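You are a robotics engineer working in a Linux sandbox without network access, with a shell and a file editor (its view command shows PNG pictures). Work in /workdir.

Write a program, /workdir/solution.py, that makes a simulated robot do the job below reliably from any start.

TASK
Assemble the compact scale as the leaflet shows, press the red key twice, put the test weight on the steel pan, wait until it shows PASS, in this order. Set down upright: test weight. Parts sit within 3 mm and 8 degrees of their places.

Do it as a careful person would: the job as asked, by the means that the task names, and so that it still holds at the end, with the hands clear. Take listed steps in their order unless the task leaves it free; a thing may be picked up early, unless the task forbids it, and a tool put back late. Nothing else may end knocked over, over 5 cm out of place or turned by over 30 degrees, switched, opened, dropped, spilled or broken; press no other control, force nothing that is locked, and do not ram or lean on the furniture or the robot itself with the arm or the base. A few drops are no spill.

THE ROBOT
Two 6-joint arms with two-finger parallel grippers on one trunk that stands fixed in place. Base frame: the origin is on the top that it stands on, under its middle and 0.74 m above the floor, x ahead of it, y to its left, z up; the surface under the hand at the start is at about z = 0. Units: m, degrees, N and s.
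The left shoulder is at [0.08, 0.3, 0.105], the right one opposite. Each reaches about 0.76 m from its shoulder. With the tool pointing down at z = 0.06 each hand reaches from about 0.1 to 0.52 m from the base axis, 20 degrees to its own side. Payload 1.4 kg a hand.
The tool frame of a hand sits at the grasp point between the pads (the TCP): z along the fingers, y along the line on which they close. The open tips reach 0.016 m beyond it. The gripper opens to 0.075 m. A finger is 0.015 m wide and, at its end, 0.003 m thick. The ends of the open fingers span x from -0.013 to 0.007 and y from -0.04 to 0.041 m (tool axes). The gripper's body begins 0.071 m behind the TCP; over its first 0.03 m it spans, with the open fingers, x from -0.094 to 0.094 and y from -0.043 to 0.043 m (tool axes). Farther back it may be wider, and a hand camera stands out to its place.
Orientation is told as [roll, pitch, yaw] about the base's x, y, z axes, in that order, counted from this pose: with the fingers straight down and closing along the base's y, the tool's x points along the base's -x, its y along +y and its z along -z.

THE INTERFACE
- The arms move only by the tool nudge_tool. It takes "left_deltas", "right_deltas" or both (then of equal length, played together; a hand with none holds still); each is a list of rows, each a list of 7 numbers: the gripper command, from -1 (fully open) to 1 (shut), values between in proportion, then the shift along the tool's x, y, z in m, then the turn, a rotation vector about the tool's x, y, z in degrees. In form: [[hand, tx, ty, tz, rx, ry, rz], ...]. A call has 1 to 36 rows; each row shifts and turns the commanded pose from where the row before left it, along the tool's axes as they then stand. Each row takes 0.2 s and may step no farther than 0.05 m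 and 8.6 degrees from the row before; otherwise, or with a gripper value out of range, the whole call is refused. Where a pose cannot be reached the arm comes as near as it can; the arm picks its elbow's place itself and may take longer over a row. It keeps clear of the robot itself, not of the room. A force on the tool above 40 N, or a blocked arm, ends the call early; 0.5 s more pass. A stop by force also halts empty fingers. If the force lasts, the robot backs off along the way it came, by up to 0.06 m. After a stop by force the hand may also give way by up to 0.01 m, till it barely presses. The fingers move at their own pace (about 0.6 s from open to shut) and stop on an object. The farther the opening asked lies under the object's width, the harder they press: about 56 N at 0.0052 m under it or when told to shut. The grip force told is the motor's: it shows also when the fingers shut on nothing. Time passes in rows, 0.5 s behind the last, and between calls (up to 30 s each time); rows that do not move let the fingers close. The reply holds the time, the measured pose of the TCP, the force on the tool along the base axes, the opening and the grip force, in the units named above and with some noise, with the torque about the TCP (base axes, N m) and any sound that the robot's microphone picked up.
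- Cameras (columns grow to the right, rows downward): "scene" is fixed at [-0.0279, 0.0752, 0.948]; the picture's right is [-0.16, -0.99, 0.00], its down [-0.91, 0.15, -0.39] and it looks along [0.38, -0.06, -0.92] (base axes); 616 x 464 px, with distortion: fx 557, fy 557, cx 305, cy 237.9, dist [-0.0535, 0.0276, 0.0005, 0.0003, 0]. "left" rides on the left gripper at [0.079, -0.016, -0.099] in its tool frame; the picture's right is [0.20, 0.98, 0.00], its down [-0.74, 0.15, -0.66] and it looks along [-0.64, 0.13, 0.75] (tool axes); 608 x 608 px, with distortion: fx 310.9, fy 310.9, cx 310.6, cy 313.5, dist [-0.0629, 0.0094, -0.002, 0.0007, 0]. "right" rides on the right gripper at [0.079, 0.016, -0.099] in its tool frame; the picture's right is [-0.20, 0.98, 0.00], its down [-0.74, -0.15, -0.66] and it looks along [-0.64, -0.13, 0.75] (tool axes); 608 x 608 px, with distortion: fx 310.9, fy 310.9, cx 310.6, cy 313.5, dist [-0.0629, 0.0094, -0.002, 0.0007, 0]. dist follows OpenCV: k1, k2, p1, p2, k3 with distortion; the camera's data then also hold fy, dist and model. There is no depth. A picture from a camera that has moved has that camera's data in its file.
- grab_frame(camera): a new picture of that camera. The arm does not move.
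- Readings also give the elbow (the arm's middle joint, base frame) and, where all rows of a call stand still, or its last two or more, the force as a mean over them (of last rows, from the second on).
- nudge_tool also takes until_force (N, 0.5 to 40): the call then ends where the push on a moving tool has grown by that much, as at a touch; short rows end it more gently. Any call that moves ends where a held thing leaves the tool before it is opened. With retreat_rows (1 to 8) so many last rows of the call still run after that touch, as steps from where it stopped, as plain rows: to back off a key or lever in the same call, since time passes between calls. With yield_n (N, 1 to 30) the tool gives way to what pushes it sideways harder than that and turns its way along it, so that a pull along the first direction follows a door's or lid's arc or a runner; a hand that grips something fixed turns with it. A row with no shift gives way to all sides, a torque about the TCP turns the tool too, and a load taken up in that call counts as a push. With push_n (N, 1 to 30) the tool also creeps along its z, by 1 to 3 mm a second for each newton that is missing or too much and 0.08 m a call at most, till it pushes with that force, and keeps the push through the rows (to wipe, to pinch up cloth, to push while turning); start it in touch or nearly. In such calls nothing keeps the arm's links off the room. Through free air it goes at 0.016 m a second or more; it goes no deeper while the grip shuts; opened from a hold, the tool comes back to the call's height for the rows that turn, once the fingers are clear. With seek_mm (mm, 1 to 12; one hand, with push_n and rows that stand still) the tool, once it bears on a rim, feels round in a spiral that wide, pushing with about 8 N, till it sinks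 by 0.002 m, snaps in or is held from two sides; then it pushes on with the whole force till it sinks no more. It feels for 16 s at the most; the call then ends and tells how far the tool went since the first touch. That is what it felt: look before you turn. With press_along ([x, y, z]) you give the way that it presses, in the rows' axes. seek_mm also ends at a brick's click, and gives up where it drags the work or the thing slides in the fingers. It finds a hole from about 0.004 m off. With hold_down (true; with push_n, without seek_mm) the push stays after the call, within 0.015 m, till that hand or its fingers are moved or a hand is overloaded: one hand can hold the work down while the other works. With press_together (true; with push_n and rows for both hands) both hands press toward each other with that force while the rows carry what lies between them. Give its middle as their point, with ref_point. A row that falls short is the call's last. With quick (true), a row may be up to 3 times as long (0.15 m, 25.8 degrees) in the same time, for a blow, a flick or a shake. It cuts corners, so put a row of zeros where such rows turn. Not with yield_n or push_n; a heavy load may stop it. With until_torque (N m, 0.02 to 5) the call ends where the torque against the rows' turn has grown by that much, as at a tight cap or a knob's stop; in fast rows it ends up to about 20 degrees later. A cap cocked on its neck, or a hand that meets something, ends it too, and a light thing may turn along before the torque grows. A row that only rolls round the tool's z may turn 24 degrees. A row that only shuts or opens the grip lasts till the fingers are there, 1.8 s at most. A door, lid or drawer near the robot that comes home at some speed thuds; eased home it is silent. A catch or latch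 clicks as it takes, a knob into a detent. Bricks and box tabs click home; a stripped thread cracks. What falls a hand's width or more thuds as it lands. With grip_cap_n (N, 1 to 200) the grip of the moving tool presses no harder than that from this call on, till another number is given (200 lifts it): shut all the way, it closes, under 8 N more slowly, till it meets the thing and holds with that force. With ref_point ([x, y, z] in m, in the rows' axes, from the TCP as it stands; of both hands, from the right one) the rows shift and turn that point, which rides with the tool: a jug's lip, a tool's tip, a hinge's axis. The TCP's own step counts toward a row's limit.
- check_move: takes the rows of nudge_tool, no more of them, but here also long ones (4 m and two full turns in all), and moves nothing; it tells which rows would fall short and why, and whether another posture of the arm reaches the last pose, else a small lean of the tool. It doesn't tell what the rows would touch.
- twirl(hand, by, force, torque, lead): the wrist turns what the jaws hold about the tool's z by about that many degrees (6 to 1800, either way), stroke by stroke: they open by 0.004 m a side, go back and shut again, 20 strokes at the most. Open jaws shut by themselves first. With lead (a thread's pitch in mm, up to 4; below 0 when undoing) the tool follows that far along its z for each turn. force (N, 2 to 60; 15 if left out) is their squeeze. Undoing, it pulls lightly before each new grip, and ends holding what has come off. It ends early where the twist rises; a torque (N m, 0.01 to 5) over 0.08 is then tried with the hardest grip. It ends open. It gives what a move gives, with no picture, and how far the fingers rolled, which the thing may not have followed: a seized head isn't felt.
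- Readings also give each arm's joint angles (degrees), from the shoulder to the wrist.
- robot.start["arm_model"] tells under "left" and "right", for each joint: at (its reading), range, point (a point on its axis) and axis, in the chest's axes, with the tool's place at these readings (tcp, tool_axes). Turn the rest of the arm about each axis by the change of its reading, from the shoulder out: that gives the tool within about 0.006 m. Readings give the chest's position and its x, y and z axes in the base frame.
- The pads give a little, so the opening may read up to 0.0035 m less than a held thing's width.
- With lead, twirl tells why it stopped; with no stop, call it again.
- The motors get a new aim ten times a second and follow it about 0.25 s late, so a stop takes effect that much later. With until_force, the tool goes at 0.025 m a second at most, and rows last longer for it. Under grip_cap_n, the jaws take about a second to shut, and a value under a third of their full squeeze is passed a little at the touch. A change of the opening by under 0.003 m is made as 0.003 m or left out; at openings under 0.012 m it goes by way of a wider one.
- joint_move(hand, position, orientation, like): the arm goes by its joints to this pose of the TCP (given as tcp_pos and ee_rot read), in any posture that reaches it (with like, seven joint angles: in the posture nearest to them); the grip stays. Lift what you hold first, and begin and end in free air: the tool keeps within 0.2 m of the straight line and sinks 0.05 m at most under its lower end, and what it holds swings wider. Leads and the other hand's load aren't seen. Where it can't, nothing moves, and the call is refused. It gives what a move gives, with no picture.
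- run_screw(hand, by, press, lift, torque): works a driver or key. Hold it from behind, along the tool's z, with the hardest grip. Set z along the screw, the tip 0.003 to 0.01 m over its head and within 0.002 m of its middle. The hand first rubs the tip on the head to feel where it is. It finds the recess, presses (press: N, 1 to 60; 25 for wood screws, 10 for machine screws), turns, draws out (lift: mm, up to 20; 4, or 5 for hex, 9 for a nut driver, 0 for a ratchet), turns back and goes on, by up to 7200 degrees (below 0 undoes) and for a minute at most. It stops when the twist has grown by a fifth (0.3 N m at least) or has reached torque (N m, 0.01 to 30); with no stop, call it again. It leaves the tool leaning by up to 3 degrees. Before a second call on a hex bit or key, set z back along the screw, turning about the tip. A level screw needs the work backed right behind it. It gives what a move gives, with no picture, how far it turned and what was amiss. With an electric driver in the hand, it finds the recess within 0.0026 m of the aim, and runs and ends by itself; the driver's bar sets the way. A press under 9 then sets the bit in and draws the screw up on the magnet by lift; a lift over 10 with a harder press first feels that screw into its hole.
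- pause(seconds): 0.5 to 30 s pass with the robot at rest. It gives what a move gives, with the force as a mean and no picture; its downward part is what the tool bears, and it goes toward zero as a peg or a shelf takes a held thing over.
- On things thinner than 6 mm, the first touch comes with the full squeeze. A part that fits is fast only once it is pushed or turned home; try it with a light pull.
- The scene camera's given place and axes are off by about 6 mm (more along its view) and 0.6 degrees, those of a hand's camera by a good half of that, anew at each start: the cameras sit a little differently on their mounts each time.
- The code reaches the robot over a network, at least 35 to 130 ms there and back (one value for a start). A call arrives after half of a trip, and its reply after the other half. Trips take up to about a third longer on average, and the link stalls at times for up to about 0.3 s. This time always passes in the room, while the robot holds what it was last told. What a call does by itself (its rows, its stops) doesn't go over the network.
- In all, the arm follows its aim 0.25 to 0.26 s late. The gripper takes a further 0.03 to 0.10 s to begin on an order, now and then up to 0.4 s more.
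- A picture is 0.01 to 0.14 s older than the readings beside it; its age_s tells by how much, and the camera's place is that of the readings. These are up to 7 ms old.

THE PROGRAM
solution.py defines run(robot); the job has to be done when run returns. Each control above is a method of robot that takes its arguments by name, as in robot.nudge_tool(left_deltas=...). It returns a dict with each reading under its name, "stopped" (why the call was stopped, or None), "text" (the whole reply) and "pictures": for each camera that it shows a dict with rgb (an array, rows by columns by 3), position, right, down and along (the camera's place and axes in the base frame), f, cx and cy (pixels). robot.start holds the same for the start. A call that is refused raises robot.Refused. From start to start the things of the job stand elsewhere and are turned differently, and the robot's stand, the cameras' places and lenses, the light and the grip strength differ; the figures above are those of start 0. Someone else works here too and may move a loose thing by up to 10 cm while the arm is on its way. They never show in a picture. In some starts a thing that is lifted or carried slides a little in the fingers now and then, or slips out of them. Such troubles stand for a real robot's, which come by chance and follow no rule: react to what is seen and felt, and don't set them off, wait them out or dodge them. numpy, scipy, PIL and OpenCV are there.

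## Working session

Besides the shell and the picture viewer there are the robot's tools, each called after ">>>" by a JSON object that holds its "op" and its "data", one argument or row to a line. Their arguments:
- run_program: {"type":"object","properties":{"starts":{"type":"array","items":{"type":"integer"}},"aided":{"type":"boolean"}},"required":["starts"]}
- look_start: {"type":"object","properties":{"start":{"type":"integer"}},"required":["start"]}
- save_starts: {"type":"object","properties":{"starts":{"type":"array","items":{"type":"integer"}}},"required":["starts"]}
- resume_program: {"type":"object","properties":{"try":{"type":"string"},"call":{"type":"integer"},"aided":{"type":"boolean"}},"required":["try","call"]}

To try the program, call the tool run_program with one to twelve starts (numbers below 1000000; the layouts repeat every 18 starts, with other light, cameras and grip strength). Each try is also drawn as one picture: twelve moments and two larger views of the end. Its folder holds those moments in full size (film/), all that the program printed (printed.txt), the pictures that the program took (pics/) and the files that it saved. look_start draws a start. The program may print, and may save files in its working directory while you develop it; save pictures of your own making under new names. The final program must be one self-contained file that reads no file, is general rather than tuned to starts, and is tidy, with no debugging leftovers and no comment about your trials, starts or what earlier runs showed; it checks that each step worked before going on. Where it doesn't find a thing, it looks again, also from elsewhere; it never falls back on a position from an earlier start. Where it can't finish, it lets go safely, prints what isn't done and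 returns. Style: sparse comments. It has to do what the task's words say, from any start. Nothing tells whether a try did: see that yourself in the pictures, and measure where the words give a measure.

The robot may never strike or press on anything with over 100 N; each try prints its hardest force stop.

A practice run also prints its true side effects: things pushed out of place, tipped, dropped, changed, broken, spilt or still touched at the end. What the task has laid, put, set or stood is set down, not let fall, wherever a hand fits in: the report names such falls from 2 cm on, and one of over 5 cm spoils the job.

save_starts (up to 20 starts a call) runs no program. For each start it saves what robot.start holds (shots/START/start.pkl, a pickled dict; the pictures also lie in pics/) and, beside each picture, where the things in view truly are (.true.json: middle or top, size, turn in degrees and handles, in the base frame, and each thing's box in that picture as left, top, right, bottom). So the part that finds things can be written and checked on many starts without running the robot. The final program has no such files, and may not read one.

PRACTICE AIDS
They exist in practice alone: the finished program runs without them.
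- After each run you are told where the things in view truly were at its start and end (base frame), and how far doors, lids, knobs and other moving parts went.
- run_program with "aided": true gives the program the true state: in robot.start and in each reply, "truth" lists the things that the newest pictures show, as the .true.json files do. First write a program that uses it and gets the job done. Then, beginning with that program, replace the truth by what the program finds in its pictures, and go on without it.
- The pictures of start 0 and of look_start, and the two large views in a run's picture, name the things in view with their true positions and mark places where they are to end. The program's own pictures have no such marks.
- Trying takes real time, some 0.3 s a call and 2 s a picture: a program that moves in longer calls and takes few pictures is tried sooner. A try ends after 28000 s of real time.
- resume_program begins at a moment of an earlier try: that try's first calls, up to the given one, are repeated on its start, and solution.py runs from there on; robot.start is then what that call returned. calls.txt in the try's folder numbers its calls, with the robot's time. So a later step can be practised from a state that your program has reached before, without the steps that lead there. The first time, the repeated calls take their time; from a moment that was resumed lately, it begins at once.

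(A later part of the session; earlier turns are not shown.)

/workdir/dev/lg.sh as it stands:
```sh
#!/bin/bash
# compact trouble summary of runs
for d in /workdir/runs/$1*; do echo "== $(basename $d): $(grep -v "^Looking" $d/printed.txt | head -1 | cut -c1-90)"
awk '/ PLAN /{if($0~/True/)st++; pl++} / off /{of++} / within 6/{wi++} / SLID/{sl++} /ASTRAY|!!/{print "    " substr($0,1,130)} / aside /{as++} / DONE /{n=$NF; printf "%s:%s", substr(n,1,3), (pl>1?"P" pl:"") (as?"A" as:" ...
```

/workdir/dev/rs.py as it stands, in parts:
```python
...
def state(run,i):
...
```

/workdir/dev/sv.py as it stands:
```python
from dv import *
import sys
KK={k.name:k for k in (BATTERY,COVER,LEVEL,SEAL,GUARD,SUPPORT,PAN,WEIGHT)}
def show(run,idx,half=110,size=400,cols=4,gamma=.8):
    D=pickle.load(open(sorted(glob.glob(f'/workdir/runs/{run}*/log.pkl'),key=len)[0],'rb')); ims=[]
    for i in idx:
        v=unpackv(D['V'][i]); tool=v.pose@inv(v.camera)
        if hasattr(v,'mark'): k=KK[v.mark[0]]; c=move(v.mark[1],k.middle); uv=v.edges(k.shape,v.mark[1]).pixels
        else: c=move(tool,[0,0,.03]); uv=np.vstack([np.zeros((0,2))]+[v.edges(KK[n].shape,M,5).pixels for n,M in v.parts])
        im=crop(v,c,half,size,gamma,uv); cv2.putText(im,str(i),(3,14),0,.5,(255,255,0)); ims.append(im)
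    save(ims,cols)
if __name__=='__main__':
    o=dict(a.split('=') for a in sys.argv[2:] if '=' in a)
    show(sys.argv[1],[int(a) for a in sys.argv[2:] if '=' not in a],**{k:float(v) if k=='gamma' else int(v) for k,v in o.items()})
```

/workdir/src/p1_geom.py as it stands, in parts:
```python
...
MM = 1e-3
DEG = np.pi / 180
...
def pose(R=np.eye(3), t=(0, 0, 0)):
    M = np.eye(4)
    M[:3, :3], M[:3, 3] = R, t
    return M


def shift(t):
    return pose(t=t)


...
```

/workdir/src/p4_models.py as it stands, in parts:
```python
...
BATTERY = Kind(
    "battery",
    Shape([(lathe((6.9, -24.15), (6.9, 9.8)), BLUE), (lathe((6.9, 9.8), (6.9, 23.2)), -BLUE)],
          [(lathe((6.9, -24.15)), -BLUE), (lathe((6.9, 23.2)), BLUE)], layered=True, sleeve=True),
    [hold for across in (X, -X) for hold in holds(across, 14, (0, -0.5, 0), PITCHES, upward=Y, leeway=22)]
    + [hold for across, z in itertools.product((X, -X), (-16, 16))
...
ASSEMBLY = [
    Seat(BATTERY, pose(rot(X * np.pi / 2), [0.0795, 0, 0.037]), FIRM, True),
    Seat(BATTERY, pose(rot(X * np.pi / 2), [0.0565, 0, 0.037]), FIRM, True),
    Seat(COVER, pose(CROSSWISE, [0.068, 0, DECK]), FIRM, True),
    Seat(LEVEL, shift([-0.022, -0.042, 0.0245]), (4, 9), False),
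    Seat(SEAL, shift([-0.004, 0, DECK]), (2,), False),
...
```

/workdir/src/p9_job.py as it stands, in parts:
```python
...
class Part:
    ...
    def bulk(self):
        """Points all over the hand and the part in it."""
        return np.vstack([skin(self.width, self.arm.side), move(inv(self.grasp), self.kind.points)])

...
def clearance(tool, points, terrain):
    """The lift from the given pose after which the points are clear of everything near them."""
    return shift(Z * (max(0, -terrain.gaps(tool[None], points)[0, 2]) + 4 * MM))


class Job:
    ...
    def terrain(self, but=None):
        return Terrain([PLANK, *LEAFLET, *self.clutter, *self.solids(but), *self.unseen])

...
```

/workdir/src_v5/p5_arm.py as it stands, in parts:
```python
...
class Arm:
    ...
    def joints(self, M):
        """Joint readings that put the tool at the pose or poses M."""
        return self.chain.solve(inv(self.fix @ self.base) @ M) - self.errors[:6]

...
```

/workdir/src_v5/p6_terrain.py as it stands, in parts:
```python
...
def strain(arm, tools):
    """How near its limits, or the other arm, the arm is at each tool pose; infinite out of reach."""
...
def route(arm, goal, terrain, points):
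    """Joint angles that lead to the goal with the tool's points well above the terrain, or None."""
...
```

>>> {"op": "run_program", "data": {
  "starts": [42,43,44,45,46,47,48,49,50,51,52,53],
  "aided": true
}}

```text
start 42: the program ran to its end; ended at 820 s after 558 calls; force stops 0; side effects: none; picture: runs/033_start42/film.png
truly, at the start (base frame, m): dust seal middle [0.287, -0.088, 0.014], turned 73.0 degrees; steel pan middle [0.402, -0.116, 0.014], turned -18.0 degrees; pan guard middle [0.389, -0.236, 0.018], turned -16.0 degrees; penlight battery middle [0.172, 0.057, 0.013], turned -6.0 degrees; penlight battery middle [0.25, 0.184, 0.016], turned -166.0 degrees; battery cover middle [0.436, 0.15, 0.018], turned -105.0 degrees; bubble level middle [0.169, 0.097, 0.008], turned -88.0 degrees; pan support middle [0.17, -0.24, 0.009], turned 46.0 degrees; red key middle [0.255, -0.032, 0.031], slid to -0.0 (shut 0.0, open 0.002); test weight middle [0.281, -0.175, 0.042], turned 73.0 degrees; steel pan top [0.402, -0.116, 0.019], turned -18.0 degrees; compact scale middle [0.318, 0.002, 0.03], turned -90.0 degrees; grey key middle [0.232, -0.032, 0.031], slid to -0.0 (shut 0.0, open 0.002); scale job board middle [0.318, 0.002, 0.012], turned -90.0 degrees; leaflet middle [0.578, 0.002, 0.133], turned -90.0 degrees
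truly, at the end (base frame, m): steel pan middle [0.315, 0.002, 0.05], turned -90.0 degrees; pan guard middle [0.315, 0.002, 0.038], turned -90.0 degrees; battery cover middle [0.386, 0.002, 0.038], turned -89.0 degrees; bubble level middle [0.296, -0.04, 0.032], turned 64.0 degrees; red key middle [0.255, -0.032, 0.031], slid to -0.0 (shut 0.0, open 0.002); test weight middle [0.316, 0.004, 0.088], turned 44.0 degrees; steel pan top [0.315, 0.002, 0.055], turned -90.0 degrees; compact scale middle [0.318, 0.002, 0.03], turned -90.0 degrees; grey key middle [0.232, -0.032, 0.031], slid to -0.0 (shut 0.0, open 0.002); scale job board middle [0.318, 0.002, 0.012], turned -90.0 degrees; leaflet middle [0.578, 0.002, 0.133], turned -90.0 degrees; duster middle [0.568, 0.702, 0.021], its own corners [[0.507, 0.675, 0.001], [0.473, 0.751, 0.004], [0.582, 0.651, 0.042], [0.623, 0.618, 0.001]], 21% lying open
truly, parts that move: red key slides from 0 (shut) to 2 (open) mm: -0 at the start, -0 to 1.5 on the way, -0 at the end; grey key slides from 0 (shut) to 2 (open) mm: -0 at the start, -0 to -0 on the way, -0 at the end
The scale is assembled and shows PASS.
calls 558 views 141 t 820.2 real 1652

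start 43: the program ran to its end; ended at 820 s after 557 calls; force stops 0; side effects: none; picture: runs/033_start43/film.png
truly, at the start (base frame, m): dust seal middle [0.293, 0.218, 0.011], turned -74.0 degrees; steel pan middle [0.413, -0.173, 0.014], turned -90.0 degrees; pan guard middle [0.462, -0.261, 0.018], turned -143.0 degrees; penlight battery middle [0.32, 0.14, 0.016], turned 127.0 degrees; penlight battery middle [0.287, 0.283, 0.007], turned -39.0 degrees; battery cover middle [0.448, 0.203, 0.018], turned 172.0 degrees; bubble level middle [0.243, 0.087, 0.017], turned -23.0 degrees; pan support middle [0.376, -0.275, 0.016], turned 3.0 degrees; red key middle [0.305, -0.082, 0.031], slid to -0.0 (shut 0.0, open 0.002); test weight middle [0.237, -0.287, 0.042], turned 14.0 degrees; steel pan top [0.413, -0.173, 0.019], turned -90.0 degrees; compact scale middle [0.368, -0.048, 0.03], turned -90.0 degrees; grey key middle [0.282, -0.082, 0.031], slid to -0.0 (shut 0.0, open 0.002); scale job board middle [0.368, -0.048, 0.012], turned -90.0 degrees; leaflet middle [0.628, -0.048, 0.133], turned -90.0 degrees; duster middle [0.618, 0.652, 0.021], its own corners [[0.557, 0.625, 0.001], [0.523, 0.701, 0.004], [0.632, 0.601, 0.042], [0.673, 0.568, 0.001]], 21% lying open
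truly, at the end (base frame, m): dust seal middle [0.364, -0.047, 0.034], turned -179.0 degrees; steel pan middle [0.364, -0.047, 0.05], turned -90.0 degrees; pan guard middle [0.364, -0.048, 0.038], turned -90.0 degrees; battery cover middle [0.436, -0.047, 0.038], turned 90.0 degrees; bubble level middle [0.346, -0.09, 0.032], turned -99.0 degrees; pan support middle [0.364, -0.047, 0.046], turned 90.0 degrees; red key middle [0.305, -0.082, 0.031], slid to -0.0 (shut 0.0, open 0.002); test weight middle [0.363, -0.048, 0.088], turned 166.0 degrees; steel pan top [0.364, -0.047, 0.055], turned -90.0 degrees; compact scale middle [0.368, -0.047, 0.03], turned -90.0 degrees; grey key middle [0.282, -0.082, 0.031], slid to -0.0 (shut 0.0, open 0.002); scale job board middle [0.368, -0.048, 0.012], turned -90.0 degrees; leaflet middle [0.628, -0.048, 0.133], turned -90.0 degrees; duster middle [0.618, 0.652, 0.021], its own corners [[0.557, 0.625, 0.001], [0.523, 0.701, 0.004], [0.632, 0.601, 0.042], [0.673, 0.568, 0.001]], 21% lying open
truly, parts that move: red key slides from 0 (shut) to 2 (open) mm: -0 at the start, -0 to 1.5 on the way, -0 at the end; grey key slides from 0 (shut) to 2 (open) mm: -0 at the start, -0 to -0 on the way, -0 at the end
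Looking again: the dust seal is not where it was.
The scale is assembled and shows PASS.
calls 557 views 143 t 819.9 real 1545

start 44: the program ran to its end; ended at 578 s after 420 calls; force stops 0; side effects: none; picture: runs/033_start44/film.png
truly, at the start (base frame, m): dust seal middle [0.18, 0.014, 0.012], turned 70.0 degrees; steel pan middle [0.363, -0.123, 0.014], turned -90.0 degrees; pan guard middle [0.37, -0.25, 0.018], turned 164.0 degrees; penlight battery middle [0.175, 0.308, 0.007], turned 34.0 degrees; penlight battery middle [0.227, 0.184, 0.016], turned -122.0 degrees; battery cover middle [0.351, 0.116, 0.018], turned 101.0 degrees; bubble level middle [0.294, 0.198, 0.017], turned 150.0 degrees; pan support middle [0.253, -0.123, 0.019], turned -90.0 degrees; red key middle [0.255, -0.032, 0.031], slid to -0.0 (shut 0.0, open 0.002); test weight middle [0.211, -0.193, 0.042], turned -23.0 degrees; steel pan top [0.363, -0.123, 0.019], turned -90.0 degrees; compact scale middle [0.318, 0.002, 0.03], turned -90.0 degrees; leaflet middle [0.578, 0.053, 0.133], turned -89.0 degrees; scale job board middle [0.318, 0.002, 0.012], turned -90.0 degrees; grey key middle [0.232, -0.032, 0.031], slid to -0.0 (shut 0.0, open 0.002); duster middle [0.568, 0.702, 0.021], its own corners [[0.507, 0.675, 0.001], [0.473, 0.751, 0.004], [0.582, 0.651, 0.042], [0.623, 0.618, 0.001]], 21% lying open
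truly, at the end (base frame, m): steel pan middle [0.314, 0.002, 0.05], turned -90.0 degrees; pan guard middle [0.313, 0.001, 0.038], turned 90.0 degrees; battery cover middle [0.386, 0.002, 0.038], turned 90.0 degrees; bubble level middle [0.296, -0.041, 0.032], turned 177.0 degrees; red key middle [0.255, -0.033, 0.031], slid to -0.0 (shut 0.0, open 0.002); test weight middle [0.314, 0.002, 0.088], turned -176.0 degrees; compact scale middle [0.318, 0.002, 0.03], turned -90.0 degrees; leaflet middle [0.578, 0.053, 0.133], turned -89.0 degrees; scale job board middle [0.318, 0.002, 0.012], turned -90.0 degrees; grey key middle [0.232, -0.033, 0.031], slid to -0.0 (shut 0.0, open 0.002); duster middle [0.568, 0.702, 0.021], its own corners [[0.507, 0.675, 0.001], [0.473, 0.751, 0.004], [0.582, 0.651, 0.042], [0.623, 0.618, 0.001]], 21% lying open
truly, parts that move: red key slides from 0 (shut) to 2 (open) mm: -0 at the start, -0 to 1.5 on the way, -0 at the end; grey key slides from 0 (shut) to 2 (open) mm: -0 at the start, -0 to -0 on the way, -0 at the end
The scale is assembled and shows PASS.
calls 420 views 107 t 578.3 real 1144

start 45: the program ran to its end; ended at 710 s after 485 calls; force stops 0; side effects: none; picture: runs/033_start45/film.png
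truly, at the start (base frame, m): dust seal middle [0.246, 0.242, 0.014], turned -40.0 degrees; steel pan middle [0.413, -0.073, 0.014], turned -90.0 degrees; pan guard middle [0.456, -0.16, 0.018], turned 146.0 degrees; penlight battery middle [0.254, 0.178, 0.016], turned 57.0 degrees; penlight battery middle [0.369, 0.19, 0.016], turned -35.0 degrees; battery cover middle [0.478, 0.272, 0.018], turned -133.0 degrees; bubble level middle [0.242, 0.1, 0.017], turned 172.0 degrees; pan support middle [0.247, -0.08, 0.016], turned -124.0 degrees; red key middle [0.305, 0.018, 0.031], slid to -0.0 (shut 0.0, open 0.002); test weight middle [0.363, -0.193, 0.042], turned -145.0 degrees; steel pan top [0.413, -0.073, 0.019], turned -90.0 degrees; compact scale middle [0.368, 0.052, 0.03], turned -90.0 degrees; scale job board middle [0.368, 0.052, 0.012], turned -90.0 degrees; grey key middle [0.282, 0.018, 0.031], slid to -0.0 (shut 0.0, open 0.002); leaflet middle [0.628, 0.052, 0.133], turned -90.0 degrees
truly, at the end (base frame, m): steel pan middle [0.363, 0.052, 0.05], turned -90.0 degrees; pan guard middle [0.364, 0.051, 0.038], turned 90.0 degrees; battery cover middle [0.436, 0.051, 0.038], turned 91.0 degrees; bubble level middle [0.346, 0.009, 0.032], turned 114.0 degrees; red key middle [0.305, 0.017, 0.031], slid to -0.0 (shut 0.0, open 0.002); test weight middle [0.365, 0.049, 0.088], turned -52.0 degrees; steel pan top [0.363, 0.052, 0.055], turned -90.0 degrees; compact scale middle [0.368, 0.051, 0.03], turned -90.0 degrees; scale job board middle [0.368, 0.052, 0.012], turned -90.0 degrees; grey key middle [0.282, 0.017, 0.031], slid to -0.0 (shut 0.0, open 0.002); leaflet middle [0.628, 0.052, 0.133], turned -90.0 degrees
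truly, parts that move: red key slides from 0 (shut) to 2 (open) mm: -0 at the start, -0 to 1.5 on the way, -0 at the end; grey key slides from 0 (shut) to 2 (open) mm: -0 at the start, -0 to -0 on the way, -0 at the end
The scale is assembled and shows PASS.
calls 485 views 123 t 710.4 real 1265

start 46: the program ran to its end; ended at 582 s after 407 calls; force stops 0; side effects: none; picture: runs/033_start46/film.png
truly, at the start (base frame, m): dust seal middle [0.227, 0.293, 0.011], turned 145.0 degrees; steel pan middle [0.454, -0.068, 0.014], turned -176.0 degrees; pan guard middle [0.445, -0.158, 0.018], turned -94.0 degrees; penlight battery middle [0.383, 0.3, 0.016], turned -84.0 degrees; penlight battery middle [0.25, 0.25, 0.016], turned 176.0 degrees; battery cover middle [0.47, 0.196, 0.018], turned -10.0 degrees; bubble level middle [0.239, 0.172, 0.017], turned -71.0 degrees; pan support middle [0.335, -0.13, 0.016], turned -83.0 degrees; red key middle [0.305, 0.018, 0.031], slid to -0.0 (shut 0.0, open 0.002); test weight middle [0.27, -0.2, 0.042], turned -25.0 degrees; steel pan top [0.454, -0.068, 0.019], turned -176.0 degrees; compact scale middle [0.368, 0.052, 0.03], turned -90.0 degrees; scale job board middle [0.368, 0.052, 0.012], turned -90.0 degrees; grey key middle [0.282, 0.018, 0.031], slid to -0.0 (shut 0.0, open 0.002); leaflet middle [0.622, 0.066, 0.133], turned -91.0 degrees
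truly, at the end (base frame, m): steel pan middle [0.364, 0.051, 0.05], turned 89.0 degrees; pan guard middle [0.364, 0.051, 0.038], turned -90.0 degrees; battery cover middle [0.436, 0.051, 0.038], turned -90.0 degrees; bubble level middle [0.346, 0.01, 0.032], turned -84.0 degrees; red key middle [0.305, 0.018, 0.031], slid to -0.0 (shut 0.0, open 0.002); test weight middle [0.363, 0.05, 0.088], turned -170.0 degrees; steel pan top [0.364, 0.051, 0.055], turned 89.0 degrees; compact scale middle [0.368, 0.051, 0.03], turned -90.0 degrees; scale job board middle [0.368, 0.052, 0.012], turned -90.0 degrees; grey key middle [0.282, 0.018, 0.031], slid to -0.0 (shut 0.0, open 0.002); leaflet middle [0.622, 0.066, 0.133], turned -91.0 degrees
truly, parts that move: red key slides from 0 (shut) to 2 (open) mm: -0 at the start, -0 to 1.5 on the way, -0 at the end; grey key slides from 0 (shut) to 2 (open) mm: -0 at the start, -0 to -0 on the way, -0 at the end
The scale is assembled and shows PASS.
calls 407 views 108 t 582.3 real 1116

start 47: the program ran to its end; ended at 660 s after 450 calls; force stops 0; side effects: none; picture: runs/033_start47/film.png
truly, at the start (base frame, m): dust seal middle [0.242, 0.105, 0.014], turned 110.0 degrees; steel pan middle [0.449, -0.16, 0.014], turned -78.0 degrees; pan guard middle [0.38, -0.317, 0.016], turned 77.0 degrees; penlight battery middle [0.2, -0.091, 0.007], turned -99.0 degrees; penlight battery middle [0.31, 0.205, 0.016], turned 18.0 degrees; battery cover middle [0.478, 0.081, 0.018], turned -173.0 degrees; bubble level middle [0.38, 0.06, 0.017], turned -55.0 degrees; pan support middle [0.376, 0.159, 0.016], turned -172.0 degrees; red key middle [0.305, -0.082, 0.031], slid to -0.0 (shut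 0.0, open 0.002); test weight middle [0.263, -0.301, 0.042], turned 76.0 degrees; steel pan top [0.449, -0.16, 0.019], turned -78.0 degrees; compact scale middle [0.368, -0.048, 0.03], turned -90.0 degrees; grey key middle [0.282, -0.082, 0.031], slid to -0.0 (shut 0.0, open 0.002); scale job board middle [0.368, -0.048, 0.012], turned -90.0 degrees; leaflet middle [0.628, -0.048, 0.133], turned -90.0 degrees; duster middle [0.618, 0.652, 0.021], its own corners [[0.557, 0.625, 0.001], [0.523, 0.701, 0.004], [0.632, 0.601, 0.042], [0.673, 0.568, 0.001]], 21% lying open
truly, at the end (base frame, m): dust seal middle [0.364, -0.049, 0.034], turned -91.0 degrees; steel pan middle [0.364, -0.048, 0.05], turned -91.0 degrees; pan guard middle [0.364, -0.048, 0.038], turned 90.0 degrees; battery cover middle [0.436, -0.049, 0.038], turned 90.0 degrees; bubble level middle [0.345, -0.09, 0.032], turned -114.0 degrees; pan support middle [0.364, -0.048, 0.046], turned -91.0 degrees; red key middle [0.305, -0.082, 0.031], slid to -0.0 (shut 0.0, open 0.002); test weight middle [0.365, -0.048, 0.088], turned 126.0 degrees; steel pan top [0.364, -0.048, 0.055], turned -91.0 degrees; compact scale middle [0.368, -0.048, 0.03], turned -90.0 degrees; grey key middle [0.282, -0.082, 0.031], slid to -0.0 (shut 0.0, open 0.002); scale job board middle [0.368, -0.048, 0.012], turned -90.0 degrees; leaflet middle [0.628, -0.048, 0.133], turned -90.0 degrees; duster middle [0.618, 0.652, 0.021], its own corners [[0.557, 0.625, 0.001], [0.523, 0.701, 0.004], [0.632, 0.601, 0.042], [0.673, 0.568, 0.001]], 21% lying open
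truly, parts that move: red key slides from 0 (shut) to 2 (open) mm: -0 at the start, -0 to 1.5 on the way, -0 at the end; grey key slides from 0 (shut) to 2 (open) mm: -0 at the start, -0 to -0 on the way, -0 at the end
The scale is assembled and shows PASS.
calls 450 views 118 t 660.2 real 1340

start 48: the program ran to its end; ended at 811 s after 588 calls; force stops 0; side effects: none; picture: runs/033_start48/film.png
truly, at the start (base frame, m): dust seal middle [0.18, 0.233, 0.013], turned -91.0 degrees; steel pan middle [0.406, -0.139, 0.014], turned 151.0 degrees; pan guard middle [0.415, -0.259, 0.017], turned 120.0 degrees; penlight battery middle [0.175, 0.015, 0.014], turned 160.0 degrees; penlight battery middle [0.185, 0.091, 0.016], turned -159.0 degrees; battery cover middle [0.422, 0.124, 0.018], turned -4.0 degrees; bubble level middle [0.279, 0.179, 0.017], turned 178.0 degrees; pan support middle [0.186, -0.106, 0.016], turned -59.0 degrees; red key middle [0.255, -0.032, 0.031], slid to -0.0 (shut 0.0, open 0.002); test weight middle [0.281, -0.186, 0.042], turned 34.0 degrees; steel pan top [0.406, -0.139, 0.019], turned 151.0 degrees; compact scale middle [0.318, 0.002, 0.03], turned -90.0 degrees; leaflet middle [0.573, 0.04, 0.133], turned -91.0 degrees; scale job board middle [0.318, 0.002, 0.012], turned -90.0 degrees; grey key middle [0.232, -0.032, 0.031], slid to -0.0 (shut 0.0, open 0.002); duster middle [0.568, 0.702, 0.021], its own corners [[0.507, 0.675, 0.001], [0.473, 0.751, 0.004], [0.582, 0.651, 0.042], [0.623, 0.618, 0.001]], 21% lying open
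truly, at the end (base frame, m): steel pan middle [0.314, 0.002, 0.05], turned 90.0 degrees; pan guard middle [0.314, 0.003, 0.038], turned 90.0 degrees; battery cover middle [0.386, 0.003, 0.038], turned -90.0 degrees; bubble level middle [0.296, -0.039, 0.032], turned -152.0 degrees; red key middle [0.255, -0.031, 0.031], slid to -0.0 (shut 0.0, open 0.002); test weight middle [0.314, 0.005, 0.088], turned 106.0 degrees; steel pan top [0.314, 0.002, 0.055], turned 90.0 degrees; compact scale middle [0.318, 0.003, 0.03], turned -90.0 degrees; leaflet middle [0.573, 0.04, 0.133], turned -91.0 degrees; scale job board middle [0.318, 0.002, 0.012], turned -90.0 degrees; grey key middle [0.232, -0.031, 0.031], slid to -0.0 (shut 0.0, open 0.002); duster middle [0.568, 0.702, 0.021], its own corners [[0.507, 0.675, 0.001], [0.473, 0.751, 0.004], [0.582, 0.651, 0.042], [0.623, 0.618, 0.001]], 21% lying open
truly, parts that move: red key slides from 0 (shut) to 2 (open) mm: -0 at the start, -0 to 1.5 on the way, -0 at the end; grey key slides from 0 (shut) to 2 (open) mm: -0 at the start, -0 to -0 on the way, -0 at the end
Looking again: the steel pan has slipped from the hand.
The scale is assembled and shows PASS.
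calls 588 views 155 t 811.3 real 1458

start 49: the program ran to its end; ended at 587 s after 408 calls; force stops 0; side effects: none; picture: runs/033_start49/film.png
truly, at the start (base frame, m): dust seal middle [0.18, 0.134, 0.012], turned 101.0 degrees; steel pan middle [0.37, -0.081, 0.014], turned 77.0 degrees; pan guard middle [0.392, -0.186, 0.018], turned 64.0 degrees; penlight battery middle [0.204, 0.293, 0.016], turned -67.0 degrees; penlight battery middle [0.278, 0.182, 0.016], turned -90.0 degrees; battery cover middle [0.404, 0.225, 0.018], turned -36.0 degrees; bubble level middle [0.32, 0.161, 0.017], turned -29.0 degrees; pan support middle [0.276, -0.101, 0.016], turned 88.0 degrees; red key middle [0.255, 0.018, 0.031], slid to -0.0 (shut 0.0, open 0.002); test weight middle [0.238, -0.165, 0.042], turned -123.0 degrees; steel pan top [0.37, -0.081, 0.019], turned 77.0 degrees; compact scale middle [0.318, 0.052, 0.03], turned -90.0 degrees; leaflet middle [0.584, 0.089, 0.133], turned -91.0 degrees; scale job board middle [0.318, 0.052, 0.012], turned -90.0 degrees; grey key middle [0.232, 0.018, 0.031], slid to -0.0 (shut 0.0, open 0.002)
truly, at the end (base frame, m): steel pan middle [0.314, 0.052, 0.05], turned 90.0 degrees; pan guard middle [0.314, 0.052, 0.038], turned 90.0 degrees; battery cover middle [0.386, 0.052, 0.038], turned -90.0 degrees; bubble level middle [0.296, 0.01, 0.032], turned -11.0 degrees; red key middle [0.255, 0.018, 0.031], slid to -0.0 (shut 0.0, open 0.002); test weight middle [0.315, 0.051, 0.088], turned -147.0 degrees; steel pan top [0.314, 0.052, 0.055], turned 90.0 degrees; compact scale middle [0.318, 0.052, 0.03], turned -90.0 degrees; leaflet middle [0.584, 0.089, 0.133], turned -91.0 degrees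; scale job board middle [0.318, 0.052, 0.012], turned -90.0 degrees; grey key middle [0.232, 0.018, 0.031], slid to -0.0 (shut 0.0, open 0.002)
truly, parts that move: red key slides from 0 (shut) to 2 (open) mm: -0 at the start, -0 to 1.5 on the way, -0 at the end; grey key slides from 0 (shut) to 2 (open) mm: -0 at the start, -0 to -0 on the way, -0 at the end
The scale is assembled and shows PASS.
calls 408 views 107 t 586.8 real 1185

start 50: the program ran to its end; ended at 706 s after 458 calls; force stops 0; side effects: none; picture: runs/033_start50/film.png
truly, at the start (base frame, m): dust seal middle [0.335, 0.021, 0.014], turned 56.0 degrees; steel pan middle [0.47, 0.027, 0.014], turned 6.0 degrees; pan guard middle [0.456, -0.336, 0.018], turned -10.0 degrees; penlight battery middle [0.308, -0.195, 0.016], turned 37.0 degrees; penlight battery middle [0.279, 0.16, 0.016], turned 110.0 degrees; battery cover middle [0.474, 0.133, 0.018], turned -112.0 degrees; bubble level middle [0.262, -0.206, 0.017], turned 88.0 degrees; pan support middle [0.322, -0.273, 0.016], turned -154.0 degrees; red key middle [0.305, -0.132, 0.031], slid to -0.0 (shut 0.0, open 0.002); test weight middle [0.239, -0.291, 0.042], turned -99.0 degrees; steel pan top [0.47, 0.027, 0.019], turned 6.0 degrees; compact scale middle [0.368, -0.098, 0.03], turned -90.0 degrees; grey key middle [0.282, -0.132, 0.031], slid to -0.0 (shut 0.0, open 0.002); scale job board middle [0.368, -0.098, 0.012], turned -90.0 degrees; leaflet middle [0.628, -0.098, 0.133], turned -90.0 degrees; duster middle [0.618, 0.602, 0.021], its own corners [[0.557, 0.575, 0.001], [0.523, 0.651, 0.004], [0.632, 0.551, 0.042], [0.673, 0.518, 0.001]], 21% lying open
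truly, at the end (base frame, m): steel pan middle [0.365, -0.097, 0.05], turned 90.0 degrees; pan guard middle [0.364, -0.097, 0.038], turned -90.0 degrees; battery cover middle [0.436, -0.098, 0.038], turned 90.0 degrees; bubble level middle [0.346, -0.14, 0.031], turned 103.0 degrees; red key middle [0.305, -0.131, 0.031], slid to -0.0 (shut 0.0, open 0.002); test weight middle [0.366, -0.097, 0.088], turned 64.0 degrees; steel pan top [0.365, -0.097, 0.055], turned -90.0 degrees; compact scale middle [0.368, -0.098, 0.03], turned -90.0 degrees; grey key middle [0.282, -0.131, 0.031], slid to -0.0 (shut 0.0, open 0.002); scale job board middle [0.368, -0.098, 0.012], turned -90.0 degrees; leaflet middle [0.628, -0.098, 0.133], turned -90.0 degrees; duster middle [0.618, 0.602, 0.021], its own corners [[0.557, 0.575, 0.001], [0.523, 0.651, 0.004], [0.632, 0.551, 0.042], [0.673, 0.518, 0.001]], 21% lying open
truly, parts that move: red key slides from 0 (shut) to 2 (open) mm: -0 at the start, -0 to 1.5 on the way, -0 at the end; grey key slides from 0 (shut) to 2 (open) mm: -0 at the start, -0 to -0 on the way, -0 at the end
The scale is assembled and shows PASS.
calls 458 views 119 t 706.0 real 1376

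start 51: the program ran to its end; ended at 503 s after 347 calls; force stops 0; side effects: none; picture: runs/033_start51/film.png
truly, at the start (base frame, m): dust seal middle [0.238, 0.201, 0.014], turned -127.0 degrees; steel pan middle [0.389, -0.15, 0.014], turned 87.0 degrees; pan guard middle [0.415, -0.318, 0.016], turned -88.0 degrees; penlight battery middle [0.234, -0.046, 0.016], turned 69.0 degrees; penlight battery middle [0.236, 0.077, 0.016], turned 162.0 degrees; battery cover middle [0.445, 0.143, 0.018], turned -22.0 degrees; bubble level middle [0.361, 0.069, 0.017], turned -163.0 degrees; pan support middle [0.221, -0.263, 0.009], turned 179.0 degrees; red key middle [0.305, -0.082, 0.031], slid to -0.0 (shut 0.0, open 0.002); test weight middle [0.321, -0.222, 0.042], turned -50.0 degrees; steel pan top [0.389, -0.15, 0.019], turned 87.0 degrees; compact scale middle [0.368, -0.048, 0.03], turned -90.0 degrees; grey key middle [0.282, -0.082, 0.031], slid to -0.0 (shut 0.0, open 0.002); scale job board middle [0.368, -0.048, 0.012], turned -90.0 degrees; leaflet middle [0.618, -0.087, 0.133], turned -90.0 degrees; duster middle [0.618, 0.652, 0.021], its own corners [[0.557, 0.625, 0.001], [0.523, 0.701, 0.004], [0.632, 0.601, 0.042], [0.673, 0.568, 0.001]], 21% lying open
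truly, at the end (base frame, m): dust seal middle [0.238, 0.201, 0.014], turned -127.0 degrees; steel pan middle [0.389, -0.15, 0.014], turned 87.0 degrees; pan guard middle [0.415, -0.318, 0.016], turned -88.0 degrees; penlight battery middle [0.396, -0.225, 0.016], turned 0.0 degrees; penlight battery middle [0.448, -0.048, 0.036], turned -90.0 degrees; battery cover middle [0.445, 0.143, 0.018], turned -22.0 degrees; bubble level middle [0.361, 0.069, 0.017], turned -163.0 degrees; pan support middle [0.221, -0.263, 0.009], turned 180.0 degrees; red key middle [0.305, -0.082, 0.031], slid to -0.0 (shut 0.0, open 0.002); test weight middle [0.321, -0.222, 0.042], turned -50.0 degrees; steel pan top [0.389, -0.15, 0.019], turned 87.0 degrees; compact scale middle [0.368, -0.048, 0.03], turned -90.0 degrees; grey key middle [0.282, -0.082, 0.031], slid to -0.0 (shut 0.0, open 0.002); scale job board middle [0.368, -0.048, 0.012], turned -90.0 degrees; leaflet middle [0.618, -0.087, 0.133], turned -90.0 degrees; duster middle [0.618, 0.652, 0.021], its own corners [[0.557, 0.625, 0.001], [0.523, 0.701, 0.004], [0.632, 0.601, 0.042], [0.673, 0.568, 0.001]], 21% lying open
truly, parts that move: red key slides from 0 (shut) to 2 (open) mm: -0 at the start, -0 to -0 on the way, -0 at the end; grey key slides from 0 (shut) to 2 (open) mm: -0 at the start, -0 to -0 on the way, -0 at the end
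Stopped: the battery does not go into its place. Not done: fit the battery; fit the battery cover; fit the bubble level; fit the dust seal; fit the pan guard; fit the pan support; fit the steel pan; press the red key; press the red key again; put the test weight on the pan; wait for PASS.
calls 347 views 87 t 503.2 real 1109

start 52: the program ran to its end; ended at 766 s after 545 calls; force stops 0; side effects: none; picture: runs/033_start52/film.png
truly, at the start (base frame, m): dust seal middle [0.247, 0.229, 0.014], turned -173.0 degrees; steel pan middle [0.339, -0.146, 0.014], turned 167.0 degrees; pan guard middle [0.419, -0.262, 0.017], turned -10.0 degrees; penlight battery middle [0.178, 0.121, 0.015], turned -5.0 degrees; penlight battery middle [0.308, 0.103, 0.016], turned 89.0 degrees; battery cover middle [0.402, 0.127, 0.018], turned 117.0 degrees; bubble level middle [0.235, 0.081, 0.017], turned 174.0 degrees; pan support middle [0.251, -0.213, 0.016], turned -12.0 degrees; red key middle [0.255, -0.032, 0.031], slid to -0.0 (shut 0.0, open 0.002); test weight middle [0.123, -0.132, 0.019], turned -91.0 degrees; steel pan top [0.339, -0.146, 0.019], turned 167.0 degrees; compact scale middle [0.318, 0.002, 0.03], turned -90.0 degrees; scale job board middle [0.318, 0.002, 0.012], turned -90.0 degrees; grey key middle [0.232, -0.032, 0.031], slid to -0.0 (shut 0.0, open 0.002); leaflet middle [0.586, 0.014, 0.133], turned -90.0 degrees; duster middle [0.568, 0.702, 0.021], its own corners [[0.507, 0.675, 0.001], [0.473, 0.751, 0.004], [0.582, 0.651, 0.042], [0.623, 0.618, 0.001]], 21% lying open
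truly, at the end (base frame, m): steel pan middle [0.314, 0.002, 0.05], turned 90.0 degrees; pan guard middle [0.314, 0.002, 0.038], turned 90.0 degrees; battery cover middle [0.386, 0.002, 0.038], turned 90.0 degrees; bubble level middle [0.296, -0.04, 0.032], turned -93.0 degrees; red key middle [0.255, -0.032, 0.031], slid to -0.0 (shut 0.0, open 0.002); test weight middle [0.314, 0.002, 0.088], turned 126.0 degrees; steel pan top [0.314, 0.002, 0.055], turned 90.0 degrees; compact scale middle [0.318, 0.002, 0.03], turned -90.0 degrees; scale job board middle [0.318, 0.002, 0.012], turned -90.0 degrees; grey key middle [0.232, -0.032, 0.031], slid to -0.0 (shut 0.0, open 0.002); leaflet middle [0.586, 0.014, 0.133], turned -90.0 degrees; duster middle [0.568, 0.702, 0.021], its own corners [[0.507, 0.675, 0.001], [0.473, 0.751, 0.004], [0.582, 0.651, 0.042], [0.623, 0.618, 0.001]], 21% lying open
truly, parts that move: red key slides from 0 (shut) to 2 (open) mm: -0 at the start, -0 to 1.5 on the way, -0 at the end; grey key slides from 0 (shut) to 2 (open) mm: -0 at the start, -0 to -0 on the way, -0 at the end
The scale is assembled and shows PASS.
calls 545 views 134 t 765.7 real 1468

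start 53: the program ran to its end; ended at 802 s after 562 calls; force stops 0; side effects: none; picture: runs/033_start53/film.png
truly, at the start (base frame, m): dust seal middle [0.285, 0.252, 0.014], turned -4.0 degrees; steel pan middle [0.413, -0.123, 0.014], turned -90.0 degrees; pan guard middle [0.395, -0.231, 0.018], turned -163.0 degrees; penlight battery middle [0.307, 0.199, 0.016], turned -174.0 degrees; penlight battery middle [0.236, 0.163, 0.016], turned 4.0 degrees; battery cover middle [0.429, 0.12, 0.018], turned -177.0 degrees; bubble level middle [0.239, -0.089, 0.017], turned 13.0 degrees; pan support middle [0.32, -0.115, 0.016], turned 157.0 degrees; red key middle [0.305, -0.032, 0.031], slid to -0.0 (shut 0.0, open 0.002); test weight middle [0.252, 0.102, 0.042], turned 130.0 degrees; steel pan top [0.413, -0.123, 0.019], turned -90.0 degrees; compact scale middle [0.368, 0.002, 0.03], turned -90.0 degrees; grey key middle [0.282, -0.032, 0.031], slid to -0.0 (shut 0.0, open 0.002); scale job board middle [0.368, 0.002, 0.012], turned -90.0 degrees; leaflet middle [0.634, 0.006, 0.133], turned -90.0 degrees
truly, at the end (base frame, m): steel pan middle [0.364, 0.002, 0.05], turned -90.0 degrees; pan guard middle [0.364, 0.002, 0.038], turned -90.0 degrees; battery cover middle [0.436, 0.002, 0.038], turned 90.0 degrees; bubble level middle [0.346, -0.04, 0.032], turned -46.0 degrees; red key middle [0.305, -0.032, 0.031], slid to -0.0 (shut 0.0, open 0.002); test weight middle [0.364, 0.004, 0.088], turned -149.0 degrees; steel pan top [0.364, 0.002, 0.055], turned -90.0 degrees; compact scale middle [0.368, 0.002, 0.03], turned -90.0 degrees; grey key middle [0.282, -0.032, 0.031], slid to -0.0 (shut 0.0, open 0.002); scale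 job board middle [0.368, 0.002, 0.012], turned -90.0 degrees; leaflet middle [0.634, 0.006, 0.133], turned -90.0 degrees
truly, parts that move: red key slides from 0 (shut) to 2 (open) mm: -0 at the start, -0 to 1.5 on the way, -0 at the end; grey key slides from 0 (shut) to 2 (open) mm: -0 at the start, -0 to -0 on the way, -0 at the end
Looking again: the pan support is not where it was.
The scale is assembled and shows PASS.
calls 562 views 145 t 801.9 real 1501
```

```bash
cd /workdir && bash dev/lg.sh 033 && grep -v "align\|inspect" runs/033_start51/log.txt | sed -n '20,90p' | cut -c1-170
```

```text
== 033_start42: The scale is assembled and shows PASS.
bat:o8w2 bat:P2A1 cov: lev:P2A1 sea:P2A1o5 gua: sup:P2A1 pan: wei:  | rest P0 A0 o0 w0 S0
== 033_start43: The scale is assembled and shows PASS.
bat: bat:P2A1 cov:P2A1o7w2 lev:     c295 v72 ASTRAY the dust seal is not where it was
sea: gua: sup: pan: wei:  | rest P0 A0 o0 w0 S0
== 033_start44: The scale is assembled and shows PASS.
bat: bat: cov: lev: sea: gua: sup: pan: wei:  | rest P0 A0 o0 w0 S0
== 033_start45: The scale is assembled and shows PASS.
bat: bat: cov:o4w2S1 lev: sea: gua: sup: pan: wei:P2A1o7w3  | rest P0 A0 o0 w0 S0
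== 033_start46: The scale is assembled and shows PASS.
bat: bat: cov:o3 lev: sea: gua: sup: pan: wei:  | rest P0 A0 o0 w0 S0
== 033_start47: The scale is assembled and shows PASS.
bat: bat:o3w2 cov:o6w4S10 lev: sea: gua: sup: pan: wei:  | rest P0 A0 o0 w0 S0
== 033_start48: The scale is assembled and shows PASS.
bat: bat:o6w3 cov: lev: sea:P2A1 gua:o3 sup:     c377 v97 !! nudge_tool stopped in row 6 (right hand): the held thing left the tool; the commanded pose is now the measured one []
    c378 v97 ASTRAY the steel pan has slipped from the hand
pan:P2o3 wei:P2A1o11w3  | rest P0 A0 o0 w0 S0
== 033_start49: The scale is assembled and shows PASS.
bat: bat: cov: lev: sea: gua: sup: pan: wei:  | rest P0 A0 o0 w0 S0
== 033_start50: The scale is assembled and shows PASS.
bat: bat:P2A1 cov:o3 lev: sea: gua: sup:o4w2 pan: wei:  | rest P0 A0 o0 w0 S0
== 033_start51: Stopped: the battery does not go into its place. Not done: fit the battery; fit the batter
bat:  | rest P10 A10 o0 w0 S0
== 033_start52: The scale is assembled and shows PASS.
bat: bat:P2A1 cov: lev: sea:P2o3w2 gua: sup: pan: wei:P9A2  | rest P0 A0 o0 w0 S0
== 033_start53: The scale is assembled and shows PASS.
bat: bat:P2A1 cov: lev: sea:     c267 v69 ASTRAY the pan support is not where it was
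gua: sup: pan: wei:P3A2o10  | rest P0 A0 o0 w0 S0
c68 v21 PLAN battery right 2.33 False 14.00 14.00 [79.5 -2.2 48.8] [0.2 0.1 -1.0]
c74 v22 hover True 0.93 81 [0.1 -0.3 0.0] [0.7 0.6 1.7]
c77 v22 down [-0.2 -0.0 -0.1 -0.3 1.0 1.1]
c79 v22 shut 12.90 14.00 36.20
c82 v24 held True 0.99 0.92 44 [0.0 0.0 -0.0 -0.0 0.1 0.0] 12.90 err[0.0 -0.2 0.6] tilt 3
c87 v25 held True 0.93 0.81 38 [0.0 -0.3 -0.0 0.2 0.1 -0.4] 12.90 err[-0.0 -0.2 0.5] tilt 10
c87 v25 off [-0.5 -1.2 1.0] [0.0 0.0 0.2]
c89 v26 held True 0.90 0.89 42 [0.0 -0.2 0.1 0.1 0.2 -0.3] 12.90 err[0.1 0.0 1.0] tilt 9
c89 v26 within 6.50 [0.6 0.0 5.0] [0.2 0.0 0.1] [1.0 -0.5 2.8] 
c90 v26 push 5 [-0.6 -1.2 3.7] [-0.3 0.0 0.1] [-0.9 -1.3 6.1] 
c91 v26 push 8 [-0.9 -1.5 2.1] [-0.5 0.0 0.2] [4.0 3.3 7.3] 
c92 v26 push 12 [-2.8 -2.6 -2.7] [-1.1 0.0 0.3] [-4.3 -1.4 9.7] snap
c95 v26 DONE battery
c101 v28 PLAN battery right 5.16 False 14.00 14.00 [56.5 -2.2 48.8] [-0.1 -0.1 -1.0]
c107 v29 hover True 0.85 79 [-0.2 0.1 -0.0] [-0.6 0.1 -0.4]
c108 v29 down [0.1 -0.0 -0.0 0.3 -0.1 -0.0]
c110 v29 shut 12.90 14.00 35.60
c113 v31 held True 0.92 0.88 36 [0.0 0.1 -0.0 -0.0 0.0 0.3] 12.90 err[-0.7 -0.2 1.7] tilt 1
c116 v32 held True 1.00 0.83 34 [0.0 0.0 -0.1 -0.2 0.1 0.5] 12.90 err[-0.2 -0.4 0.8] tilt 1
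c119 v32 aside [28.0 -178.0 16.0]
c127 v34 PLAN battery right 4.51 False 14.00 14.00 [56.5 -2.2 48.8] [-0.1 0.0 -1.0]
c133 v35 hover True 0.92 86 [0.5 0.3 -0.0] [-2.0 -0.4 -0.8]
c134 v35 down [-0.2 0.2 0.1 0.6 0.8 -0.1]
c136 v35 shut 12.90 14.00 36.70
c139 v37 held True 0.98 0.88 36 [0.0 -0.2 -0.0 -0.1 0.0 0.2] 12.90 err[0.1 -0.5 0.0] tilt 0
c142 v38 held True 0.77 0.78 32 [0.0 -0.2 -0.0 -0.1 0.1 0.1] 12.90 err[0.3 -0.6 -0.2] tilt 1
c145 v38 aside [28.0 -178.0 20.0]
c153 v40 PLAN battery right 4.49 False 14.00 14.00 [56.5 -2.2 48.8] [-0.1 -0.1 -1.0]
c159 v41 hover True 0.94 87 [-0.2 -0.2 0.1] [-0.3 -0.9 1.1]
c162 v41 down [-0.3 -0.1 0.1 0.3 1.2 -0.5]
c164 v41 shut 12.90 14.00 35.20
c167 v43 held True 0.83 0.81 34 [0.0 -0.1 -0.0 -0.1 0.0 0.1] 12.90 err[-0.1 -0.5 0.3] tilt 1
c170 v44 held True 1.00 0.83 35 [0.0 -0.2 -0.0 -0.1 0.0 0.3] 12.90 err[-0.0 -1.1 0.6] tilt 1
c173 v44 aside [28.0 -178.0 16.0]
c181 v46 PLAN battery right 4.52 False 14.00 14.00 [56.5 -2.2 48.8] [-0.1 -0.0 -1.0]
c187 v47 hover True 0.94 87 [0.2 0.3 -0.0] [-1.9 -0.7 -1.2]
c188 v47 down [-0.1 0.0 -0.0 1.5 -0.0 -0.9]
c190 v47 shut 12.90 14.00 34.70
c193 v49 held True 1.00 0.84 36 [-0.0 -0.1 0.0 -0.1 0.0 0.2] 12.90 err[-0.4 -1.1 0.6] tilt 1
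c194 v50 held True 1.00 0.81 35 [0.0 -0.1 -0.0 -0.1 -0.0 0.2] 12.90 err[-0.4 -1.1 0.6] tilt 1
c197 v50 aside [28.0 -178.0 16.0]
c205 v52 PLAN battery right 4.52 False 14.00 14.00 [56.5 -2.2 48.8] [-0.1 0.0 -1.0]
c211 v53 hover True 0.92 85 [0.2 0.4 -0.0] [-2.8 -0.0 0.4]
c214 v53 down [0.0 -0.0 0.1 0.2 -0.7 0.2]
c216 v53 shut 12.90 14.00 33.20
c219 v55 held True 0.96 0.83 38 [0.0 -0.1 -0.0 -0.1 0.0 0.2] 12.90 err[0.2 -0.8 0.8] tilt 2
c220 v56 held True 0.97 0.85 39 [0.0 -0.1 -0.1 -0.1 0.0 0.1] 12.90 err[0.3 -0.8 0.8] tilt 2
c223 v56 aside [28.0 -178.0 16.0]
c231 v58 PLAN battery right 4.54 False 14.00 14.00 [56.5 -2.2 48.8] [-0.1 -0.0 -1.0]
c237 v59 hover True 0.91 86 [0.2 0.3 -0.1] [-2.4 -0.3 -1.3]
c238 v59 down [0.1 0.3 0.2 1.1 -0.2 -0.6]
c240 v59 shut 12.90 14.00 35.90
c243 v61 held True 0.98 0.82 37 [-0.0 -0.1 0.1 -0.1 -0.0 0.1] 12.90 err[-0.1 -0.6 0.3] tilt 0
c244 v62 held True 0.97 0.82 37 [0.0 -0.1 0.0 -0.1 -0.0 0.1] 12.90 err[-0.2 -0.6 0.4] tilt 0
c247 v62 aside [28.0 -178.0 16.0]
c255 v64 PLAN battery right 4.54 False 14.00 14.00 [56.5 -2.2 48.8] [-0.1 -0.0 -1.0]
c261 v65 hover True 0.95 86 [0.1 0.3 -0.0] [-2.0 0.2 0.3]
c262 v65 down [0.0 0.2 0.0 0.8 0.1 -0.6]
c264 v65 shut 12.90 14.00 35.80
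c267 v67 held True 0.98 0.83 38 [-0.0 -0.2 0.1 -0.1 -0.0 0.1] 12.90 err[-0.5 -1.0 0.2] tilt 1
c268 v68 held True 0.98 0.85 39 [-0.0 -0.3 0.1 -0.1 -0.0 0.1] 12.90 err[-0.4 -1.0 0.1] tilt 1
c271 v68 aside [28.0 -178.0 16.0]
c279 v70 PLAN battery right 4.53 False 14.00 14.00 [56.5 -2.2 48.8] [-0.1 -0.0 -1.0]
c285 v71 hover True 0.91 86 [0.2 0.4 0.0] [-1.3 -0.2 -0.7]
c286 v71 down [0.1 0.3 0.2 0.7 -0.4 0.4]
c288 v71 shut 12.90 14.00 36.90
c291 v73 held True 0.99 0.84 37 [0.0 -0.1 0.0 -0.1 -0.0 0.0] 12.90 err[0.4 -0.5 -0.1] tilt 4
c292 v74 held True 0.99 0.84 36 [0.0 -0.2 -0.1 -0.1 -0.0 0.1] 12.90 err[0.4 -0.5 -0.0] tilt 4
c295 v74 aside [28.0 -178.0 16.0]
c303 v76 PLAN battery right 4.55 False 14.00 14.00 [56.5 -2.2 48.8] [-0.1 -0.0 -1.0]
c309 v77 hover True 0.93 86 [0.2 0.3 -0.0] [-2.1 0.0 -0.4]
```

```bash
cd /workdir/dev && cat > f4.py <<'E'
from rs import *
job,arm,part,v=state('033_start51',37)
seat=ASSEMBLY[1]; T=job.terrain(part)
print(arm.side,arm.q/DEG,arm.chain.low/DEG,arm.chain.high/DEG)
for tw in BATTERY.twins[::1]:
    goal=seat.pose@tw; G=goal@part.grasp
    if G[2,2]>-.985: continue
    rise=clearance(G,part.bulk(),T); high=shift(10*MM*Z)@rise@G
    print(G[:3,2].round(2),rise[2,3],strain(arm,np.array([high,G,shift(.035*Z)@G])),(arm.joints(np.array([high,G]))/DEG).round(), route(arm,high,T,part.bulk()) is not None)
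E
python3 f4.py; grep -n "check_move" ../runs/033_start51/calls.txt | sed -n 1,3p; sed -n 138,147p ../runs/033_start51/calls.txt | cut -c1-250
```

```text
right [10.67526402 34.97542743 77.77424935 75.73956235 87.75890341  8.56157159] [-148.  -88.    2.  -88.    2. -118.] [173. 118. 175.  88. 178. 118.]
[-0.    0.14 -0.99] 0.017712079102843458 [inf inf inf] [[ 27.  30.  80.  67.  83. 116.]
 [ 27.  31.  85.  61.  83. 116.]] True
1:1 2.0 s check_move
4:4 10.3 s check_move
7:7 22.1 s check_move
138 247.3 s nudge_tool
139 247.4 s grab_frame
140 248.5 s check_move
141 250.7 s nudge_tool
142 250.8 s grab_frame
143 252.5 s nudge_tool
144 253.8 s nudge_tool
145 254.8 s nudge_tool
146 255.8 s nudge_tool
147 257.5 s nudge_tool
```

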